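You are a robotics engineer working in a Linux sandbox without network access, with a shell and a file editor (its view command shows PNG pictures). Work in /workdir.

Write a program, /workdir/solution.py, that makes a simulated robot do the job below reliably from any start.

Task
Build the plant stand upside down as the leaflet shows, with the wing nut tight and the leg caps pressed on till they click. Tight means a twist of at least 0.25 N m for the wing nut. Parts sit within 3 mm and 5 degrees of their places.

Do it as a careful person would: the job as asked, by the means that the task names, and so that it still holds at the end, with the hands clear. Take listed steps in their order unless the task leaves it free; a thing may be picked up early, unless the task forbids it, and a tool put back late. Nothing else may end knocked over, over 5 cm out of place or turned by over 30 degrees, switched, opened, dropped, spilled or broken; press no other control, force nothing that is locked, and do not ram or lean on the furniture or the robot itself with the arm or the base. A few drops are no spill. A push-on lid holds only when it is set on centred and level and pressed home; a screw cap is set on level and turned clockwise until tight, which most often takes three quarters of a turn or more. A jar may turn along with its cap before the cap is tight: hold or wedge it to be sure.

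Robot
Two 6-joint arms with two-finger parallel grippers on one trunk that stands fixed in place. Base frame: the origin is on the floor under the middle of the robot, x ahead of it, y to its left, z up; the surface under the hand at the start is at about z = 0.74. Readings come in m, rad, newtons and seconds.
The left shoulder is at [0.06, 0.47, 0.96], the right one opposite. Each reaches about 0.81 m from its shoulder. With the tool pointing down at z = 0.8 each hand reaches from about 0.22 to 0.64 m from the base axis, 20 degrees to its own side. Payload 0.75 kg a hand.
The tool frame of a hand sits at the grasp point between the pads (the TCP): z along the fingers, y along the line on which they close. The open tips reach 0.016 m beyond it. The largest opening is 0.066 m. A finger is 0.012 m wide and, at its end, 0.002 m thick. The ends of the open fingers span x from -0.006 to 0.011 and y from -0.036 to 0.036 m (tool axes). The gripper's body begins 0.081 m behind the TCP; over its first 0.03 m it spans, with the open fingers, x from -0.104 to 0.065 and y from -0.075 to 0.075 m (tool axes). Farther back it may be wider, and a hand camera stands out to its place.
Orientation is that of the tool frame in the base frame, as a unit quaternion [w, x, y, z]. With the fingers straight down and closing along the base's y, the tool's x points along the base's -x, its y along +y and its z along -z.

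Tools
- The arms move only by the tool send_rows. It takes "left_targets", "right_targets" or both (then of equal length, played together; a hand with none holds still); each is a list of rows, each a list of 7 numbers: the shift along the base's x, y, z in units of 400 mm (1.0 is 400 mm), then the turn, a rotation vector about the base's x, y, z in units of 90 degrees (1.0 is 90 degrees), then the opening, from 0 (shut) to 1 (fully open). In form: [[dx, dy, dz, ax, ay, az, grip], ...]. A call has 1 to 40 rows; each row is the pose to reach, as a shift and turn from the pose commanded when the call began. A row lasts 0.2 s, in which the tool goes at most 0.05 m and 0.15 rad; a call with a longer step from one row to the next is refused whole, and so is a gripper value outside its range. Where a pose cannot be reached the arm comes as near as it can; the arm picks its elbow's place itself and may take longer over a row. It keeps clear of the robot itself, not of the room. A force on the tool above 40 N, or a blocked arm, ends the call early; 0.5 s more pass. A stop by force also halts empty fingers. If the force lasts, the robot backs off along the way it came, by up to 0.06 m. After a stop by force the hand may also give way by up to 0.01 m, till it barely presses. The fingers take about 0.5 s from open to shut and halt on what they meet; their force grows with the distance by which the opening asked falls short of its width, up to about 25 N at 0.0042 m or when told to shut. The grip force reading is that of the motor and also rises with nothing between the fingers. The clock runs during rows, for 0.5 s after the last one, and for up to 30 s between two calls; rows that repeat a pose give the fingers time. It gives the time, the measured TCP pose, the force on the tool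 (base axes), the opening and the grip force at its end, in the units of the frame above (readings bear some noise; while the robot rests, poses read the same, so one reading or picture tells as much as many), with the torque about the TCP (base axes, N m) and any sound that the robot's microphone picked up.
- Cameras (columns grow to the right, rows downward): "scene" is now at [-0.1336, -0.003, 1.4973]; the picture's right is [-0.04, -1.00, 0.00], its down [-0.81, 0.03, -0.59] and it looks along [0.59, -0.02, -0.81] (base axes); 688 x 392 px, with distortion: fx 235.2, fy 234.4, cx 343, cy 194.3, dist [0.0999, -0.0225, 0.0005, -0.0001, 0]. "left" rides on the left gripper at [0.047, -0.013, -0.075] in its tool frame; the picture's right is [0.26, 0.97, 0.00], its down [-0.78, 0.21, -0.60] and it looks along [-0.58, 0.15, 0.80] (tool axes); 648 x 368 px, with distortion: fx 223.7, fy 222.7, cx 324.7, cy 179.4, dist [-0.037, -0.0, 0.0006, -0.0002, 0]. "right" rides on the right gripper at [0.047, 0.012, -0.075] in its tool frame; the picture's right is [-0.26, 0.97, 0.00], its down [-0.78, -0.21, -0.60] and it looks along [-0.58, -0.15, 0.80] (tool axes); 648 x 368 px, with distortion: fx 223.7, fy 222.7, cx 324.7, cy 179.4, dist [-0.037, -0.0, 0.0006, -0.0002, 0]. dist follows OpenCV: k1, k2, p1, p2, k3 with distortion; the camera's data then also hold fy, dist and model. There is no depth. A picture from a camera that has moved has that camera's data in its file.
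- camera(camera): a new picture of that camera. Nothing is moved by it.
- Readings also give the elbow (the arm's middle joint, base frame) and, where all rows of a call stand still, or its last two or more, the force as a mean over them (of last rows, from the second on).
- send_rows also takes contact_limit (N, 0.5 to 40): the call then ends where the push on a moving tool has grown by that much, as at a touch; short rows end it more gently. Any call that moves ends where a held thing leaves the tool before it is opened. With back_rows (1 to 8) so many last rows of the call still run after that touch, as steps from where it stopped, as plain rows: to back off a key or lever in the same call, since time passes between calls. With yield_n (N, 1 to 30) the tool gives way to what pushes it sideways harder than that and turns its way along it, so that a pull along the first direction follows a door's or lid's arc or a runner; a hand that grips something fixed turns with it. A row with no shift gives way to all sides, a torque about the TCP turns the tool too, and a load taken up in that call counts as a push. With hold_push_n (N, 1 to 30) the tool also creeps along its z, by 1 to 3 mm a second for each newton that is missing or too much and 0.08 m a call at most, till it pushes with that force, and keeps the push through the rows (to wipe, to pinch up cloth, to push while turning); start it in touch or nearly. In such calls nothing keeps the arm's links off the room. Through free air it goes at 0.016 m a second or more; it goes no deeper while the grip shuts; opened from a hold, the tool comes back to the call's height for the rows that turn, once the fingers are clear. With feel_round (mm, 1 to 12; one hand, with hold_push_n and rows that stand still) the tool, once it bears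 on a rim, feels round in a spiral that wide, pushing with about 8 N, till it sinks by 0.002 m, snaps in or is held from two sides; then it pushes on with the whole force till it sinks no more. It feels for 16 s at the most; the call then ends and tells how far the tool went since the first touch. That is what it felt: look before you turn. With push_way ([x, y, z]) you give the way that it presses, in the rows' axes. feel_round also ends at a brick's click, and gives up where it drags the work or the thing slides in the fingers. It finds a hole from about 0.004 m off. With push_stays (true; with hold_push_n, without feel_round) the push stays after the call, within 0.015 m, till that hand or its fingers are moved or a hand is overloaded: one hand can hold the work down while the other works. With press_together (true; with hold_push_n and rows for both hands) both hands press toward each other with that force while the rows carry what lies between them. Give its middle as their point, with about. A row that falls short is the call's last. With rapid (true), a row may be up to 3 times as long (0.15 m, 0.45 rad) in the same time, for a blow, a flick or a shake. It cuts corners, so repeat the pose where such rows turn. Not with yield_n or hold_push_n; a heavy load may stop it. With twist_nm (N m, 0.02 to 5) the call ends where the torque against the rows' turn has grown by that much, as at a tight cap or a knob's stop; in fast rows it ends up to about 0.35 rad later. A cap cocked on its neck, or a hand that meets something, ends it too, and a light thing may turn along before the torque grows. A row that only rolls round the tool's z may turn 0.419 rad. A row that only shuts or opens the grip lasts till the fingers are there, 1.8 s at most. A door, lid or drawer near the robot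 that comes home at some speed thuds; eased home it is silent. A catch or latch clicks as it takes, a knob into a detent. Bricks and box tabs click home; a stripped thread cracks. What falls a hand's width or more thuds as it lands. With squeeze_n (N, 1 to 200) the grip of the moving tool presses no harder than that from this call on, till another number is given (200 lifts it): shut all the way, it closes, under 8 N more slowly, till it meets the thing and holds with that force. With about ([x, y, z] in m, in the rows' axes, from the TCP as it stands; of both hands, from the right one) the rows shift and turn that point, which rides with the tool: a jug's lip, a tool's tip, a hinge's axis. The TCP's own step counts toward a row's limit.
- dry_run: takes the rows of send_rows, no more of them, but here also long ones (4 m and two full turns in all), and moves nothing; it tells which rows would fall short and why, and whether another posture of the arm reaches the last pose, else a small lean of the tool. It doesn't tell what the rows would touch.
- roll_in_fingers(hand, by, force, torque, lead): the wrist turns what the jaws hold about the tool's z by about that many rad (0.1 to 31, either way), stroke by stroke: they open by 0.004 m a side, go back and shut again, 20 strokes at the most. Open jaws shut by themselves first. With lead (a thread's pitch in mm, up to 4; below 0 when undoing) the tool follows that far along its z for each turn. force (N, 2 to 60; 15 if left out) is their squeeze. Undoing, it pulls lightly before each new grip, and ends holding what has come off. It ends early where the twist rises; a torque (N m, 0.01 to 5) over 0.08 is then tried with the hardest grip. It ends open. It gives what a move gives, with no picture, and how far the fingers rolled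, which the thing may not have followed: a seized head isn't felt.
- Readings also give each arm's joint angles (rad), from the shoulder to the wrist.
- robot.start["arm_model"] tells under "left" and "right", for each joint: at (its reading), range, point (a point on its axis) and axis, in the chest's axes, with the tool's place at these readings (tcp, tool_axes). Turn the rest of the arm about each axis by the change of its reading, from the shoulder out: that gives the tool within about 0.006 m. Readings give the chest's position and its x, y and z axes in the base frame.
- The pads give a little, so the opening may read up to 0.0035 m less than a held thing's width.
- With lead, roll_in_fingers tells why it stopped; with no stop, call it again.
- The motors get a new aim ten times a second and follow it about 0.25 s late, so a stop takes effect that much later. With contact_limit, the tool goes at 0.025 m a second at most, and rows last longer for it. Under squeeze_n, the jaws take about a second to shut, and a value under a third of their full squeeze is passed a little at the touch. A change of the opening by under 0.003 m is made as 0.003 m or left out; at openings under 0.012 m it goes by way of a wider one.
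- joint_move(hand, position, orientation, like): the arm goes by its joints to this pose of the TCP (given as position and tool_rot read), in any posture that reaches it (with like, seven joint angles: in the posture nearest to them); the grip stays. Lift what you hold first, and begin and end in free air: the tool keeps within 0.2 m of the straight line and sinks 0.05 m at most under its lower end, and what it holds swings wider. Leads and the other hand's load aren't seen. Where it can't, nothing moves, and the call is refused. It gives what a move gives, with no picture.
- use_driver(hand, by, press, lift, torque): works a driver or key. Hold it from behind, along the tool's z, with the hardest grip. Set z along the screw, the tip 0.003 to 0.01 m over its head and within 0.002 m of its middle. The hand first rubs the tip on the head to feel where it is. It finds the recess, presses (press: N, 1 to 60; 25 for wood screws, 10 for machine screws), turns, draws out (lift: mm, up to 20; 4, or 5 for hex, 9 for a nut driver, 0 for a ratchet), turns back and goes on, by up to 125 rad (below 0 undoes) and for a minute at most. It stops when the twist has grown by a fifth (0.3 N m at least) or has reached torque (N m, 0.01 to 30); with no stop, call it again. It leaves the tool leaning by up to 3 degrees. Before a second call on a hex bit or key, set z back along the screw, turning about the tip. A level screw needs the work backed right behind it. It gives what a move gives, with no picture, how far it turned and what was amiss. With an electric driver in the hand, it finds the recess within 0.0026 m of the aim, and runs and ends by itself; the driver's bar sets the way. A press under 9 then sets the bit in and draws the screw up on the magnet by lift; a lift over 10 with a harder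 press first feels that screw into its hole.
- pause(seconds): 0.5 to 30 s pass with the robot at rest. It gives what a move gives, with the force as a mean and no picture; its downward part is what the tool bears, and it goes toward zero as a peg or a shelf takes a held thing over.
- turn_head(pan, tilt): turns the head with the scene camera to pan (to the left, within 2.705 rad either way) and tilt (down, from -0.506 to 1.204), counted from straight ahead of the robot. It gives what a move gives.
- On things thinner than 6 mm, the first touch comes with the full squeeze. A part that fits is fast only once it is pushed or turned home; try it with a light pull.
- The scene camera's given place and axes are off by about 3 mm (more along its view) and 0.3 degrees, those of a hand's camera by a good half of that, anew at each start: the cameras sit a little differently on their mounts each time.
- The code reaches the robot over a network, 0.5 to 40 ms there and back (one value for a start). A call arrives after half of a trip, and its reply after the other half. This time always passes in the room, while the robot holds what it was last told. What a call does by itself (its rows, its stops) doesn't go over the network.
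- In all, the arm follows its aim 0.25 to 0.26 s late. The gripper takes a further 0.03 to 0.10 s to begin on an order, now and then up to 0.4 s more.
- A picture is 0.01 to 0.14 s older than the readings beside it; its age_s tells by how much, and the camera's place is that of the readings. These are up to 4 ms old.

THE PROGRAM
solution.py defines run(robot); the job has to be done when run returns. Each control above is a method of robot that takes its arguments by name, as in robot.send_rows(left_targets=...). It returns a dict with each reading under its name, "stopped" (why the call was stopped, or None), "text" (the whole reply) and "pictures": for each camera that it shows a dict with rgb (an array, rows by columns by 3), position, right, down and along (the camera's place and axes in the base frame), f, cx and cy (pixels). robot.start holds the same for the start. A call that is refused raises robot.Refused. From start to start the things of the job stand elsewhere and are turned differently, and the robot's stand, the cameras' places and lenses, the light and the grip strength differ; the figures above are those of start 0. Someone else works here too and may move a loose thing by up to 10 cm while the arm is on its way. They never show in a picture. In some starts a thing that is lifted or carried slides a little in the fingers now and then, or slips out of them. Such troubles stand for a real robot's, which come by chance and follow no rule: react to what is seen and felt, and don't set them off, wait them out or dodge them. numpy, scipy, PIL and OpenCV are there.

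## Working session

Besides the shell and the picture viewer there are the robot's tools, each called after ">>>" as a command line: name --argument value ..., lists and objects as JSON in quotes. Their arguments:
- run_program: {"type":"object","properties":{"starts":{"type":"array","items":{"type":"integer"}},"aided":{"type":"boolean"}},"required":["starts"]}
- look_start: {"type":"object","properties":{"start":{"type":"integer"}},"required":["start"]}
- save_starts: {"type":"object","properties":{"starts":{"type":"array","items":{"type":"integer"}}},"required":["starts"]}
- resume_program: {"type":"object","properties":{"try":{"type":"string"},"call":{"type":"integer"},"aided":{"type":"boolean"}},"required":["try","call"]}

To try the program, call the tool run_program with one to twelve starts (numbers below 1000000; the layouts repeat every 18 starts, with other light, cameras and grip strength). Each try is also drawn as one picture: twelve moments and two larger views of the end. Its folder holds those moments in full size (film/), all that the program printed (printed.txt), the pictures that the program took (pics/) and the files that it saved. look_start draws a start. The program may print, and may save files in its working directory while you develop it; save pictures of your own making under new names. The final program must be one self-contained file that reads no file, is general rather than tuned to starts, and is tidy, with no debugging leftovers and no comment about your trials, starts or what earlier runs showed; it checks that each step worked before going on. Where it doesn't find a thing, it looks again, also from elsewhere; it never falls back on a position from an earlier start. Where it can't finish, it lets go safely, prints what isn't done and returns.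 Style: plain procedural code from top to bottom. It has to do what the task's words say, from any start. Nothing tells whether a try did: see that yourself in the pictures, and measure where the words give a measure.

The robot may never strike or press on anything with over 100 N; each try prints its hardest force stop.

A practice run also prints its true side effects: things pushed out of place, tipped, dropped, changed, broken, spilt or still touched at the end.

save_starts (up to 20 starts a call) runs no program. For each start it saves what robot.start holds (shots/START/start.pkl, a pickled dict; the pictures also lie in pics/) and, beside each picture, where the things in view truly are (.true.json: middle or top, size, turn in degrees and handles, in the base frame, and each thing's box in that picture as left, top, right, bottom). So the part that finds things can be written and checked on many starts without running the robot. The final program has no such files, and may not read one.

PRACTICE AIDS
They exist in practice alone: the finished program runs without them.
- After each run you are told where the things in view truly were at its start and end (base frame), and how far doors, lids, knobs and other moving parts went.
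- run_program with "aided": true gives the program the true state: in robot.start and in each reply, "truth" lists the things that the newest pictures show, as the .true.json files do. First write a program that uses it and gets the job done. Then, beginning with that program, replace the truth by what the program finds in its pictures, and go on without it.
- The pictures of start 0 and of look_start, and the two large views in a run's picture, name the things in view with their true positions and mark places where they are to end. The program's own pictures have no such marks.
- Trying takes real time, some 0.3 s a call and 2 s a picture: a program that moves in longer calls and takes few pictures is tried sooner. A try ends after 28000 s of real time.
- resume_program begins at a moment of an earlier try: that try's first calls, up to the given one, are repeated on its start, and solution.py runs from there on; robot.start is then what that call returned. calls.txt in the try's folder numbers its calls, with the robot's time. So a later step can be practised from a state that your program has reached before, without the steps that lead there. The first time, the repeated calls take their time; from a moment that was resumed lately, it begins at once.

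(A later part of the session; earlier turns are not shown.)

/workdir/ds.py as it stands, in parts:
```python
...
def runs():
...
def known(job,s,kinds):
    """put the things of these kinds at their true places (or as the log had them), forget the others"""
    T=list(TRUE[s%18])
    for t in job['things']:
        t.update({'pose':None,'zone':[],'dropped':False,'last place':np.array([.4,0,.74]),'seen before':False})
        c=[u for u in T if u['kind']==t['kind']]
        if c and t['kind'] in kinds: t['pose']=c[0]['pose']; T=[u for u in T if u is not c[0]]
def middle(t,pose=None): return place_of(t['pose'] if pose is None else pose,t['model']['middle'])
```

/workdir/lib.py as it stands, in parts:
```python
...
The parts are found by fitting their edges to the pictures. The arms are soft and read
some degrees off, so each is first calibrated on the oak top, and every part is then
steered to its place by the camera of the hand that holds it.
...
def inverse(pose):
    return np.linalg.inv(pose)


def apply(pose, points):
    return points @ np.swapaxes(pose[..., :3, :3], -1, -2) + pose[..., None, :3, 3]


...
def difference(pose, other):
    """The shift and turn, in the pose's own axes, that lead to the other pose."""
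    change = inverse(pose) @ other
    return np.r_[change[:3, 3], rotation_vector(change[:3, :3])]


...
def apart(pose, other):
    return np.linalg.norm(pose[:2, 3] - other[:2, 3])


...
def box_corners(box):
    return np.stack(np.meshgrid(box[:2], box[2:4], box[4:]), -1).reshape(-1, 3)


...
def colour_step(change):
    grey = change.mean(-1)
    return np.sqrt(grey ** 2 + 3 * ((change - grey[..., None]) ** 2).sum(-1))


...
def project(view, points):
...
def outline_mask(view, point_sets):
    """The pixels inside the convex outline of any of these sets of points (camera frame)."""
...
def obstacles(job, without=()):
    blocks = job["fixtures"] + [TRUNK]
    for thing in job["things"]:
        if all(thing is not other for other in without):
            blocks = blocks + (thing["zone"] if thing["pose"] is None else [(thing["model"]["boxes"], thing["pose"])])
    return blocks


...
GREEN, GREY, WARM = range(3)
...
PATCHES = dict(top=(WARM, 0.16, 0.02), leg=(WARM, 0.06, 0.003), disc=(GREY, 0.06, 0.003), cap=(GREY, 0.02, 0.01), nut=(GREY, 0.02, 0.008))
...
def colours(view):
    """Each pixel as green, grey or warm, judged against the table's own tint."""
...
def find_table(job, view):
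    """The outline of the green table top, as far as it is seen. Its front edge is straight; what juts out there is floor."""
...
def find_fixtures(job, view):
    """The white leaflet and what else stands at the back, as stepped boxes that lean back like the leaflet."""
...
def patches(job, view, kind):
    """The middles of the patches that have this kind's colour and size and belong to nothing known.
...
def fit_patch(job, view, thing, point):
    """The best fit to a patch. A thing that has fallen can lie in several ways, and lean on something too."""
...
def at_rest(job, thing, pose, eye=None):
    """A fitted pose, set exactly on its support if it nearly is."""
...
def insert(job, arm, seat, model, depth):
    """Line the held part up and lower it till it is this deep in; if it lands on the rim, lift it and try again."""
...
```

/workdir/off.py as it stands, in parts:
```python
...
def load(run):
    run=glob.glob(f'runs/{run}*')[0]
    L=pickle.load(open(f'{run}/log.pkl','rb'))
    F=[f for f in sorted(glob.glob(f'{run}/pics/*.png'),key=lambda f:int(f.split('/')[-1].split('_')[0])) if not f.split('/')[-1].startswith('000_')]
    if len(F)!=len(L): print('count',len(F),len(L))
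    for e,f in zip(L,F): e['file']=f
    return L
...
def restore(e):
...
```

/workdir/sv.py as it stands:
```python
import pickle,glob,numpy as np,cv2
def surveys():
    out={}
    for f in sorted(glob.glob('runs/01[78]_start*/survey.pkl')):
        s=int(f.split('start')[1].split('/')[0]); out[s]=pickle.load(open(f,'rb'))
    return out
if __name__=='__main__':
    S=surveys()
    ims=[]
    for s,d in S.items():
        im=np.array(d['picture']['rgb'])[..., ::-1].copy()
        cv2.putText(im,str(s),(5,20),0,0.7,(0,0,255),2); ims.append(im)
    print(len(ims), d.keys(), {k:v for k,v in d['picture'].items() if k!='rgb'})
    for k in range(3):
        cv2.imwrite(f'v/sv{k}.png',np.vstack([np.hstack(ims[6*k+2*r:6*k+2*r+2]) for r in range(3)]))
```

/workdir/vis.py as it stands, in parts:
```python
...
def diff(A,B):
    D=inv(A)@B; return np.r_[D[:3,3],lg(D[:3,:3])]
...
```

```bash
cd /workdir; sed -n 1,176p src/p2_models.py | grep -v "^$" | sed -n 1,150p
```

```text
# ---------------------------------------------------------------- shapes of the parts
# A model has edge points, convex solids that hide edges, and boxes to keep clear of.
# An edge point is a row of: place (3), direction (3), radius, outward way of a bevel (3).
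TOP_HALF, TOP_THICK, POST_AT, POST_HEIGHT = 0.118, 0.02, 0.097, 0.12
PIN_HEIGHT, STUD_HEIGHT, PLATE_THICK = 0.012, 0.028, 0.002
HUB_HEIGHT, CAP_HEIGHT = 0.0157, 0.0207
def straight_edge(start, end, spacing, outward=(0, 0, 0), bevel=0.0):
    start, end, outward = np.array(start, float), np.array(end, float), np.array(outward, float)
    length = np.linalg.norm(end - start)
    count = max(1, round(length / spacing))
    places = start + (np.arange(count)[:, None] + 0.5) / count * (end - start) - bevel * outward
    rest = np.r_[(end - start) / length, bevel, outward / max(1, np.linalg.norm(outward))]
    return np.c_[places, np.tile(rest, (count, 1))]
def round_edge(x, y, z, radius, count):
    angle = (np.arange(count) + 0.5) * 2 * np.pi / count
    return np.c_[x + radius * np.cos(angle), y + radius * np.sin(angle), np.full(count, z),
                 -np.sin(angle), np.cos(angle), np.zeros((count, 5))]
def rod_outline(x, y, low, high, radius, spacing, high_radius=None):
    side = straight_edge((x, y, low), (x, y, high), spacing)
    side[:, 6] = np.interp(side[:, 2], (low, high), (radius, high_radius or radius))
    return np.vstack([side, side * [1, 1, 1, 1, 1, 1, -1, 1, 1, 1]])
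def block_edges(half, low, high, spacing, bevel, low_spacing):
    edges = []
    for turn in about(2, np.arange(4) * np.pi / 2):
        inner = half - bevel
        edges += [straight_edge(turn @ (half, -inner, high), turn @ (half, inner, high), spacing, turn @ (1, 0, 1), bevel),
                  straight_edge(turn @ (half, -inner, low), turn @ (half, inner, low), low_spacing, turn @ (1, 0, -1), bevel),
                  straight_edge(turn @ (half, half, low + bevel), turn @ (half, half, high - bevel), spacing, turn @ (1, 1, 0), bevel)]
    return edges
def prism(outline, low, high):
    """Planes (normal, distance) of an upright prism over a convex, anticlockwise outline."""
    outline = np.array(outline, float)
    side = np.roll(outline, -1, 0) - outline
    normal = side[:, ::-1] * [1, -1] / np.linalg.norm(side, axis=1)[:, None]
    return np.vstack([np.c_[normal, np.zeros(len(side)), (normal * outline).sum(1)], [0, 0, 1, high], [0, 0, -1, -low]])
def box_solid(box):
    x0, x1, y0, y1, low, high = box
    return prism([(x0, y0), (x1, y0), (x1, y1), (x0, y1)], low, high)
def round_solid(radius, low, high):
    return prism(round_edge(0, 0, 0, radius, 20)[:, :2], low, high)
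def centred_box(half_x, half_y, low, high):
    return -half_x, half_x, -half_y, half_y, low, high
def box_points(box, spacing):
    """Points on the faces of a box."""
    axes = [np.linspace(a, b, 1 + int(np.ceil((b - a) / step))) for a, b, step in zip(box[::2], box[1::2], spacing * np.ones(3))]
    grid = np.stack(np.meshgrid(*axes), -1).reshape(-1, 3)
    return grid[((grid == box[::2]) | (grid == box[1::2])).any(1)]
def make_model(edges, solids, boxes, period=0.0, middle=(0, 0, 0)):
    """The period is the turn about z after which the part looks the same."""
    points = np.vstack([box_points(box, 0.02) for box in boxes]) if boxes else None
    return dict(edges=np.vstack(edges), solids=solids, boxes=boxes, points=points, period=period, middle=np.array(middle, float))
def top_model():
    """Origin in the middle of the upper face."""
    slab = centred_box(TOP_HALF, TOP_HALF, -TOP_THICK, 0)
    edges = block_edges(TOP_HALF, -TOP_THICK, 0, 0.005, 0.002, 0.01)
    edges += [rod_outline(0, 0, 0.002, 0.026, 0.0049, 0.003), round_edge(0, 0, 0.0003, 0.011, 20),
              round_edge(0, 0, STUD_HEIGHT, 0.004, 10)]
    boxes = [slab, centred_box(0.005, 0.005, 0, STUD_HEIGHT)]
    for turn in about(2, np.arange(4) * np.pi / 2):
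        for side in (-0.021, 0.021):
            x, y, _ = turn @ (POST_AT, side, 0)
            edges += [rod_outline(x, y, 0.001, 0.009, 0.0024, 0.002), round_edge(x, y, 0, 0.0024, 4)]
            boxes.append((x - 0.003, x + 0.003, y - 0.003, y + 0.003, 0, PIN_HEIGHT))
    return make_model(edges, [box_solid(slab), round_solid(0.0049, 0, STUD_HEIGHT)], boxes, np.pi / 2)
def leg_model():
    """Origin under the middle of the post, rails along x and y."""
    half, end, rail, plate, cut, spacing, fine = 0.008, 0.088, 0.015, 0.082, 0.066, 0.0037, 0.0001
    edges = []
    for k, turn in enumerate(about(2, np.arange(4) * np.pi / 2)):
        edges += [straight_edge(turn @ (half, -0.007, POST_HEIGHT), turn @ (half, 0.007, POST_HEIGHT), 0.0028, turn @ (1, 0, 1), 0.001),
                  straight_edge(turn @ (half, half, 0.001 if k == 2 else 0.02), turn @ (half, half, 0.118), spacing, turn @ (1, 1, 0), 0.001)]
    wing = np.vstack([straight_edge((-half, -half, 0), (end, -half, 0), spacing, (0, -1, -1), fine),
                      straight_edge((0.011, -half, rail), (end, -half, rail), spacing, (0, -1, 1), fine),
                      straight_edge((0.012, half, rail), (end, half, rail), spacing, (0, 1, 1), fine),
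                      straight_edge((end, -half, rail), (end, half, rail), spacing, (1, 0, 1), fine),
                      straight_edge((end, -half, 0), (end, half, 0), spacing, (1, 0, -1), fine),
                      straight_edge((end, -half, 0), (end, -half, rail), spacing, (1, -1, 0), fine),
                      straight_edge((end, half, 0), (end, half, rail), spacing, (1, 1, 0), fine),
                      straight_edge((plate, 0.011, PLATE_THICK), (plate, cut, PLATE_THICK), spacing),
                      round_edge(0.076, 0, rail, 0.0028, 8)])
    edges += [wing, wing[:, [1, 0, 2, 4, 3, 5, 6, 8, 7, 9]],
              straight_edge((plate, cut, PLATE_THICK), (cut, plate, PLATE_THICK), spacing)]
    bars = [centred_box(half, half, 0, POST_HEIGHT), (-half, end, -half, half, 0, rail), (-half, half, -half, end, 0, rail)]
    sheet = prism([(0, 0), (plate, 0), (plate, cut), (cut, plate), (0, plate)], 0, PLATE_THICK)
    boxes = bars + [(0, plate, 0, cut, 0, PLATE_THICK), (0, cut, cut, plate, 0, PLATE_THICK)]
    return make_model(edges, [box_solid(bar) for bar in bars] + [sheet], boxes, 2 * np.pi, (0.036, 0.036, 0.005))
def disc_model():
    rim, thick, hub = 0.048, 0.003, 0.0145
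    edges = [round_edge(0, 0, thick, rim, 72), round_edge(0, 0, 0, rim, 36), round_edge(0, 0, HUB_HEIGHT, hub, 28),
             round_edge(0, 0, thick, hub, 20), rod_outline(0, 0, thick, HUB_HEIGHT, hub, 0.003),
             round_edge(0, 0, HUB_HEIGHT, 0.0055, 16)]
    boxes = [centred_box(0.046, 0.026, 0, thick), centred_box(0.026, 0.046, 0, thick), centred_box(0.013, 0.013, 0, HUB_HEIGHT)]
    return make_model(edges, [round_solid(rim, 0, thick), round_solid(hub, 0, HUB_HEIGHT)], boxes)
def nut_model():
    """Wings along x."""
    foot, head, height, half = 0.0104, 0.0086, 0.012, 0.002
    edges = [round_edge(0, 0, height, head, 24), round_edge(0, 0, height, 0.005, 16), round_edge(0, 0, 0, foot, 20),
             rod_outline(0, 0, 0, height, foot, 0.002, head)]
    solids = [round_solid(head, 0, height), round_solid(foot - 0.0007, 0, 0.004)]
    wing = [(0.0112, 0.001), (0.0213, 0.0112), (0.0255, 0.0165), (0.0238, 0.023), (0.0205, 0.0246), (0.0143, 0.0235), (0.008, 0.012)]
    for side in (1, -1):
        for (x0, z0), (x1, z1) in zip(wing, wing[1:]):
            edges += [straight_edge((side * x0, y, z0), (side * x1, y, z1), 0.0022) for y in (-half, half)]
        solids.append(prism(wing, -half, half)[:, [0, 2, 1, 3]] * [side, 1, 1, 1])
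    boxes = [centred_box(0.01, 0.01, 0, height), centred_box(0.0255, half, 0.008, 0.0246)]
    return make_model(edges, solids, boxes, np.pi, (0, 0, 0.01))
def cap_model():
    box = centred_box(0.0115, 0.0115, 0, CAP_HEIGHT)
    mouth = [straight_edge(turn @ (0.0085, -0.0085, 0), turn @ (0.0085, 0.0085, 0), 0.002) for turn in about(2, np.arange(4) * np.pi / 2)]
    edges = block_edges(0.0115, 0, CAP_HEIGHT, 0.002, 0.0002, 0.002) + mouth
    return make_model(edges, [box_solid(box)], [box], np.pi / 2, (0, 0, CAP_HEIGHT / 2))
def box_corners(box):
    return np.stack(np.meshgrid(box[:2], box[2:4], box[4:]), -1).reshape(-1, 3)
def placed_model(model, pose):
    """The model of a part in the frame of the stand."""
    axes, edges = pose[:3, :3].T, model["edges"]
    edges = np.c_[apply(pose, edges[:, :3]), edges[:, 3:6] @ axes, edges[:, 6], edges[:, 7:] @ axes]
    solids = [np.c_[planes[:, :3] @ axes, planes[:, 3] + planes[:, :3] @ axes @ pose[:3, 3]] for planes in model["solids"]]
    corners = [apply(pose, box_corners(box)) for box in model["boxes"]]
    return dict(model, edges=edges, solids=solids, boxes=[tuple(np.c_[box.min(0), box.max(0)].ravel()) for box in corners])
def joined_model(model, part):
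    return dict(model, edges=np.vstack([model["edges"], part["edges"]]), solids=model["solids"] + part["solids"],
                boxes=model["boxes"] + part["boxes"])
def lying(kind, axis, angle):
    """The pose of a part tipped about its x or y, with its lowest point at height zero."""
    axes = about(axis, angle)
    return frame(axes, -UP * (MODELS[kind]["edges"][:, :3] @ axes[2]).min() * (angle != 0))
MODELS = dict(top=top_model(), leg=leg_model(), disc=disc_model(), nut=nut_model(), cap=cap_model())
RESTS = dict(top=[np.eye(4)], leg=[np.eye(4)] + [lying("leg", axis, angle) for axis in (0, 1) for angle in (-0.2, 0.2)],
             disc=[np.eye(4), lying("disc", 0, 0.2)], nut=[np.eye(4), lying("nut", 0, 1.9)],
             cap=[np.eye(4), lying("cap", 0, np.pi / 2), lying("cap", 0, np.pi)])
SEATS = [upright(0, 0, 0, k * np.pi / 2) @ upright(-POST_AT, -POST_AT, 0) for k in range(4)]
# ---------------------------------------------------------------- shape of the gripper, in the tool frame
```

```bash
cd /workdir; ls -d runs/0[123]* | cut -c6-8 | uniq -c | tr '\n' ' '; cat > v/s2.py <<'EOF'
import sys; sys.path.insert(0,'.')
from ds import *
import lib
def bright(v,blur,gain):
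    im=np.minimum(255,gain*cv2.GaussianBlur(v['image'],(0,0),blur))
    return {**{k:v[k] for k in ('pose','focal','centre','dist','blind')},'image':im,'colours':colours(v),'grain':np.median(colour_step(np.diff(im[::4],axis=1))[im[::4,1:].mean(2)<150])}
def region(job,v,t,pose):
    inner=outline_mask(v,[apply(inverse(v['pose'])@pose,box_corners(b)) for b in t['model']['boxes']])
    ring=(cv2.dilate(inner,np.ones((13,13),np.uint8))>cv2.dilate(inner,np.ones((5,5),np.uint8)))
    own=PATCHES[t['kind']][0]; c=colours(v); ins=(inner>0)&~v['blind']; rr=ring&~v['blind']; g=v['image'].mean(2)
    if ins.sum()==0 or rr.sum()==0: return [0]*6
    return [(c[ins]==own).mean(),(c[rr]!=own).sum()/ring.sum(),(c[rr]==GREEN).sum()/ring.sum(),np.median(g[ins]),np.median(g[rr]),np.percentile(g[ins],90)]
out=[]
for i,(name,s,L) in enumerate(runs()):
    if i%2!=int(sys.argv[1]): continue
    job,_,v=restore(L[0]); known(job,s,[]); find_table(job,v); find_fixtures(job,v); table,fix=job['table'],job['fixtures']
    for e in [e for e in L if e['arm'] is not None and e['arm']['calibrated']][:14]:
        job,arm,v=restore(e); job.update(table=table,fixtures=fix); known(job,s,['top','leg','disc']); eye=v['pose'][:3,3]
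        cap,nut=job['things'][7],job['things'][6]; B=None
        for p in patches(job,v,'cap'):
            if np.linalg.norm(p-eye)>0.45: continue
            T=min([t for t in TRUE[s%18] if t['kind'] in('cap','nut')],key=lambda t:np.linalg.norm((middle(t)-p)[:2])); d=np.linalg.norm((middle(T)-p)[:2])
            row=dict(s=s,name=name,call=e['call']+1,p=p,d=d,kind=T['kind'] if d<0.025 else 'none',dist=np.linalg.norm(p-eye))
            uv=project(v,apply(inverse(v['pose']),p[None]))[0].astype(int); r=int(0.03*223/row['dist'])
            row['light']=np.percentile(v['image'][max(0,uv[1]-r):uv[1]+r,max(0,uv[0]-r):uv[0]+r].mean(2),60)
            opts=[('cap',cap,v),('nut',nut,v)]
            if row['light']<50:
                B=B or [bright(v,0.8,3),bright(v,1.3,4)]
                opts+=[('cap1',cap,B[0]),('cap2',cap,B[1])]
            for key,t,w in opts:
                f=fit_patch(job,w,t,p); P=at_rest(job,t,f['pose'],eye); df=difference(P,T['pose'])
                row[key]=[f['count'],f['share'],apart(P,T['pose']),abs((df[5]+np.pi/4)%(np.pi/2)-np.pi/4)]+region(job,v,t,P)
            out.append(row)
pickle.dump(out,open(f'v/s2_{sys.argv[1]}.pkl','wb'))
EOF
(python v/s2.py 0 > v/o0.txt 2>&1 &); time python v/s2.py 1; sleep 20; cat v/o0.txt
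```

```text
      3 010       1 011       2 012       2 013       3 014       3 015       1 016       9 017       9 018       2 019      12 020      12 021      12 022       1 023       1 024       1 025       1 026      12 027      12 028       1 029      12 030 
real	1m42.822s
user	1m42.775s
sys	0m1.239s
```

```bash
cd /workdir; cat > v/s2r.py <<'EOF'
import pickle,numpy as np
np.set_printoptions(precision=2,suppress=True,linewidth=200)
R=sum([pickle.load(open(f'v/s2_{k}.pkl','rb')) for k in (0,1)],[]); print(len(R),len({r['s'] for r in R}))
def conv(f): return f[1]>0.66 and f[0]>=25
def so(f): return f[5]>0.7 and f[6]>0.4
for kind in ('cap','nut','none'):
    for lo,hi in ((0,25),(25,35),(35,50),(50,300)):
        X=[r for r in R if r['kind']==kind and lo<=r['light']<hi]
        if not X: continue
        print(kind,lo,hi,len(X),end=' | ')
        for key in ('cap','nut','cap1','cap2'):
            F=np.array([r[key] for r in X if key in r])
            if len(F): print(key,'sh',np.percentile(F[:,1],[10,50,90,100]),'acc',sum(conv(f) and so(f) for f in F),'conv',sum(conv(f) for f in F),'yaw',np.percentile(F[:,3],[50,90]) if kind=='cap' and key!='nut' else '',end=' | ')
        print()
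print('nut taken for cap');  [print(r['name'],r['call'],round(r['dist'],2),np.array(r['cap']),np.array(r['nut'][:2])) for r in R if r['kind']=='nut' and conv(r['cap']) and so(r['cap'])][:0]
print('cap taken for nut');  [print(r['name'],r['call'],round(r['dist'],2),np.array(r['nut']),np.array(r['cap'][:2])) for r in R if r['kind']=='cap' and conv(r['nut']) and so(r['nut'])][:0]
print('none taken');  [print(r['name'],r['call'],r['p'],k,np.array(r[k])) for r in R if r['kind']=='none' for k in ('cap','nut','cap1','cap2') if k in r and conv(r[k]) and so(r[k])][:0]
F=np.array([r['cap'] for r in R if r['kind']=='cap' and conv(r['cap'])]); print('caps inside',np.percentile(F[:,4],[0,1,5,50]),'ring',np.percentile(F[:,5],[1,5,50]),'ratio',np.percentile(F[:,7]/F[:,8],[1,50,99,100]))
F=np.array([r['nut'] for r in R if r['kind']=='nut' and conv(r['nut'])]); print('nuts inside',np.percentile(F[:,4],[0,1,5,50,99]),'ring',np.percentile(F[:,5],[1,5,50]),'ratio',np.percentile(F[:,7]/F[:,8],[1,50,99,100]))
EOF
python v/s2r.py | cut -c1-330 | head -70
```

```text
457 47
cap 0 25 15 | cap sh [0.36 0.8  0.93 0.95] acc 9 conv 10 yaw [0.02 0.41] | nut sh [0.25 0.29 0.41 0.44] acc 0 conv 0 yaw  | cap1 sh [0.64 0.86 0.94 0.95] acc 12 conv 13 yaw [0.01 0.15] | cap2 sh [0.51 0.74 0.86 0.89] acc 9 conv 10 yaw [0.01 0.22] | 
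cap 25 35 21 | cap sh [0.88 0.94 0.98 1.  ] acc 21 conv 21 yaw [0.01 0.02] | nut sh [0.34 0.37 0.43 0.52] acc 0 conv 0 yaw  | cap1 sh [0.87 0.93 0.98 1.  ] acc 21 conv 21 yaw [0.01 0.02] | cap2 sh [0.78 0.9  0.96 1.  ] acc 21 conv 21 yaw [0.01 0.03] | 
cap 35 50 62 | cap sh [0.85 0.94 0.98 1.  ] acc 62 conv 62 yaw [0.02 0.03] | nut sh [0.29 0.38 0.46 0.53] acc 0 conv 0 yaw  | cap1 sh [0.84 0.91 0.97 1.  ] acc 62 conv 62 yaw [0.01 0.04] | cap2 sh [0.78 0.85 0.95 1.  ] acc 62 conv 62 yaw [0.01 0.04] | 
cap 50 300 191 | cap sh [0.84 0.92 0.97 1.  ] acc 187 conv 191 yaw [0.01 0.04] | nut sh [0.29 0.39 0.47 0.6 ] acc 0 conv 0 yaw  | 
nut 35 50 3 | cap sh [0.43 0.47 0.5  0.51] acc 0 conv 0 yaw  | nut sh [0.79 0.87 0.87 0.88] acc 3 conv 3 yaw  | cap1 sh [0.43 0.43 0.45 0.45] acc 0 conv 0 yaw  | cap2 sh [0.45 0.49 0.52 0.53] acc 0 conv 0 yaw  | 
nut 50 300 62 | cap sh [0.42 0.5  0.61 0.75] acc 2 conv 3 yaw  | nut sh [0.79 0.89 0.93 0.97] acc 60 conv 61 yaw  | 
none 0 25 2 | cap sh [0.25 0.34 0.44 0.46] acc 0 conv 0 yaw  | nut sh [0.23 0.27 0.32 0.33] acc 0 conv 0 yaw  | cap1 sh [0.32 0.4  0.49 0.51] acc 0 conv 0 yaw  | cap2 sh [0.45 0.48 0.5  0.51] acc 0 conv 0 yaw  | 
none 35 50 6 | cap sh [0.17 0.5  0.57 0.59] acc 0 conv 0 yaw  | nut sh [0.24 0.35 0.47 0.49] acc 0 conv 0 yaw  | cap1 sh [0.27 0.5  0.58 0.61] acc 0 conv 0 yaw  | cap2 sh [0.3  0.54 0.58 0.59] acc 0 conv 0 yaw  | 
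none 50 300 95 | cap sh [0.14 0.5  0.67 0.99] acc 2 conv 11 yaw  | nut sh [0.13 0.44 0.58 0.64] acc 0 conv 0 yaw  | 
nut taken for cap
021_start82 52 0.28 [ 47.     0.66   0.01   0.67   0.38   0.93   0.93  60.7   85.9  124.71] [113.     0.87]
030_start150 49 0.34 [ 76.     0.75   0.02   0.14   0.36   0.94   0.94  37.43  74.69 110.83] [121.     0.89]
cap taken for nut
none taken
021_start79 44 [ 0.55 -0.28  0.75] cap [54.    0.79  0.11  0.53  0.79  1.    1.   31.35 59.   37.91]
028_start115 42 [ 0.55 -0.28  0.75] cap [66.    0.99  0.11  0.52  0.74  1.    1.   42.44 68.93 52.88]
caps inside [0.39 0.44 0.52 0.67] ring [0.68 0.76 1.  ] ratio [0.37 0.54 1.27 1.48]
nuts inside [0.28 0.28 0.32 0.51 0.74] ring [0.73 0.89 1.  ] ratio [0.76 0.93 1.24 1.25]
```

```bash
cd /workdir && ls && wc -l src/*.py && cat src/p6_look.py
```

```text
X.pkl
a1.py
a2.py
a3.py
a4.py
a5.py
a6.py
a7.py
build.py
c1.py
c2.py
c3.py
c4.py
d1.pkl
d2.pkl
ds.py
e1.py
e2.py
e29.py
e3.py
e4.py
e5.py
e6.py
ed.py
exp_common.py
fake.py
fing.pkl
kin.py
lay.py
lib.py
models.py
mont.py
off.py
old
pics
plan.py
plot.py
rep.py
runs
shots
solution.py
src
start0
sv.py
t1.py
t10.py
t11.py
t12.py
t13.py
t14.py
t15.py
t16.py
t17.py
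t18.py
t19.py
t2.py
t20.py
t21.py
t22.py
t23.py
t3.py
t4.py
t5.py
t6.py
t6b.py
t7.py
t8.py
t9.py
v
vis.py
    44 src/dbg.py
   158 src/p1_geometry.py
   210 src/p2_models.py
   188 src/p3_vision.py
   172 src/p4_motion.py
   151 src/p5_ways.py
   122 src/p6_look.py
   286 src/p7_survey.py
   485 src/p8_handle.py
   580 src/p9_build.py
    26 src/xbody.py
    37 src/xdrop.py
    29 src/xlook.py
     3 src/xplan.py
     8 src/xrun.py
  2499 total
# ---------------------------------------------------------------- looking at known things

def hand_view(job, arm):
    picture = job["robot"].camera(camera=arm["hand"])["pictures"][arm["hand"]]
    view = make_view(picture, tool_pose(arm) @ arm["mount"])
    view["blind"] = finger_mask(view, arm["mount"], arm["opening"])
    record(job, arm, picture)  #D
    return view


def scene_view(job, clear=True):
    for hand in HANDS if clear else ():
        park(job, job[hand])
    picture = job["robot"].camera(camera="scene")["pictures"]["scene"]
    record(job, None, picture)  #D
    return make_view(picture)


def calibrate_mount(arm, picture):
    """Find where the camera sits on the gripper from the outlines of the fingers."""
    arm["lens"] = make_view(picture)
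    fit = refine(arm["lens"], finger_model(arm["opening"]), inverse(CAMERA_MOUNT[arm["hand"]]),
                 trust(0.0015, 0.0015, 0.002, 0.003, 0.003, 0.003), spreads=(8, 6, 4, 2.5, 1.5, 1))
    note("mount", round(fit["share"], 2))  #D
    if fit["share"] > 0.7:
        arm["mount"] = inverse(fit["pose"])
    return fit["share"] > 0.7


def neighbours(job, view, thing):
    """The other things, in the camera frame, as far as they can hide this one."""
    back, others = inverse(view["pose"]), []
    for other in job["things"]:
        holders = [job[hand] for hand in HANDS if job[hand]["load"] is other]
        pose = tool_pose(holders[0]) @ holders[0]["hold"] if holders else other["pose"]
        if other is not thing and pose is not None:
            others.append((other["model"]["solids"][other["kind"] == "top":], back @ pose))
    return others


def resting_prior(pose, slack):
    """A thing at rest may be shifted and turned, but its height and tilt are nearly known."""
    axes = np.kron(np.eye(2), pose[:3, :3])
    return axes.T @ trust(0.02, 0.02, 0.003 * slack, 0.012 * slack, 0.012 * slack, 0.2) @ axes


def fit_resting(job, view, thing, pose, slack=1.0, model=None):
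    """Fit a thing that rests near this pose; the result is in the base frame."""
    fit = refine(view, model or thing["model"], inverse(view["pose"]) @ pose, resting_prior(pose, slack), neighbours(job, view, thing))
    return dict(fit, pose=view["pose"] @ fit["pose"])


def convincing(fit):
    return fit["share"] > (0.58 if fit["count"] > 180 else 0.66) and fit["count"] >= 25


def merit(fit):
    return fit["share"] ** 2 * fit["count"]


def search_near(job, view, thing, pose, span, turn, slack=1.0):
    """The best fit within this distance and turn of a pose."""
    yaws = np.linspace(-turn, turn, 1 + 2 * int(np.ceil(turn / (0.04 if thing["kind"] == "top" else 0.1))))
    return max((fit_resting(job, view, thing, trial, slack) for trial in sweep(view, thing["model"], pose, span, yaws)[:3]), key=merit)


def viewpoints(job, arm, target, distance, lowest):
    """Tool poses within reach from which the camera sees the target past the fingers."""
    yaw, heading, lean = np.meshgrid(np.arange(16) * np.pi / 8, (-0.6, 0, 0.6), (0, 0.25, 0.5, 0.75, 1.0))
    outward = np.arctan2(*(target - SHOULDER[arm["hand"]])[1::-1]) + heading.ravel()
    axes = pointing_down(outward, lean.ravel()) @ about(2, yaw.ravel())
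    poses = frame(axes, target - axes @ (arm["mount"][:3, 3] + distance * np.array([-0.26, 0, 0.966])))
    poses = poses[reachable(arm, poses, 0.08) & (poses[:, 2, 3] > lowest)]
    return poses[room(obstacles(job), poses, gripper_points(FULL_OPENING)) > 0.03] if len(poses) else poses


def solve_offsets(arm, sightings, top_pose):
    """The joint offsets and the top's place that best explain the sightings, and the worst misfit."""
    def misfits(values):
        top = nudged(top_pose, np.r_[values[6:8], 0, 0, 0, values[8]])
        errors = []
        for joints, seen, _ in sightings:
            read, true = forward(arm["hand"], joints + values[:6]), top @ inverse(seen) @ inverse(arm["mount"])
            errors += [(true[:3, 3] - read[:3, 3]) / 0.0015, difference(read, true)[3:] / 0.005]
        return np.concatenate(errors + [values / (0.01, 0.02, 0.02, 0.02, 0.03, 0.07, 0.006, 0.006, 0.012)])

    values = np.zeros(9)
    for _ in range(4):
        errors = misfits(values)
        slopes = np.array([misfits(values + step) - errors for step in 1e-5 * np.eye(9)]).T / 1e-5
        values = values - np.linalg.lstsq(slopes, errors, rcond=None)[0]
    return values[:6], nudged(top_pose, np.r_[values[6:8], 0, 0, 0, values[8]]), np.abs(misfits(values)).max()


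def calibrate_arm(job, arm):
    """Look at the top from several postures and work out by how much the joints read wrong."""
    top, sightings = job["top"], []
    arm["offsets"], first_pose = np.zeros(6), top["pose"]
    poses = np.concatenate([viewpoints(job, arm, top["pose"][:3, 3], distance, 0.9) for distance in (0.26, 0.32, 0.38)])
    joints = backward(arm["hand"], poses)
    scaled = joints * (2, 2, 1, 1, 1, 0.5)
    chosen = [(np.abs(joints[:, [3, 5]]).sum(1) - joints[:, 4] + job["chance"].random(len(poses))).argmin()]
    while len(chosen) < 5:
        chosen.append((np.linalg.norm(scaled[:, None] - scaled[chosen], axis=2).min(1) + 0.2 * job["chance"].random(len(poses))).argmax())
    for k in chosen[:1] + sorted(chosen[1:], key=lambda k: joints[k, 5]):
        if not reachable(arm, poses[k]):
            continue
        travel(job, arm, poses[k])
        view = hand_view(job, arm)
        fit = search_near(job, view, top, top["pose"], 0.045, 0.16, slack=6)
        note("  calib", fit["count"], round(fit["share"], 2), end=" ")  #D
        if convincing(fit):
            sightings.append((arm["joints"], inverse(view["pose"]) @ fit["pose"], fit["share"]))
            sightings = [one for one in sightings if one[2] > max(other[2] for other in sightings) - 0.16]
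            arm["offsets"], top["pose"], misfit = solve_offsets(arm, sightings, first_pose)
            note(round(misfit, 1), mm(arm["offsets"]))  #D
    if len(sightings) < 3 or misfit > 6:
        arm["offsets"], top["pose"] = np.zeros(6), None
        raise Setback("the top is not where it was")
    arm["calibrated"] = True
```

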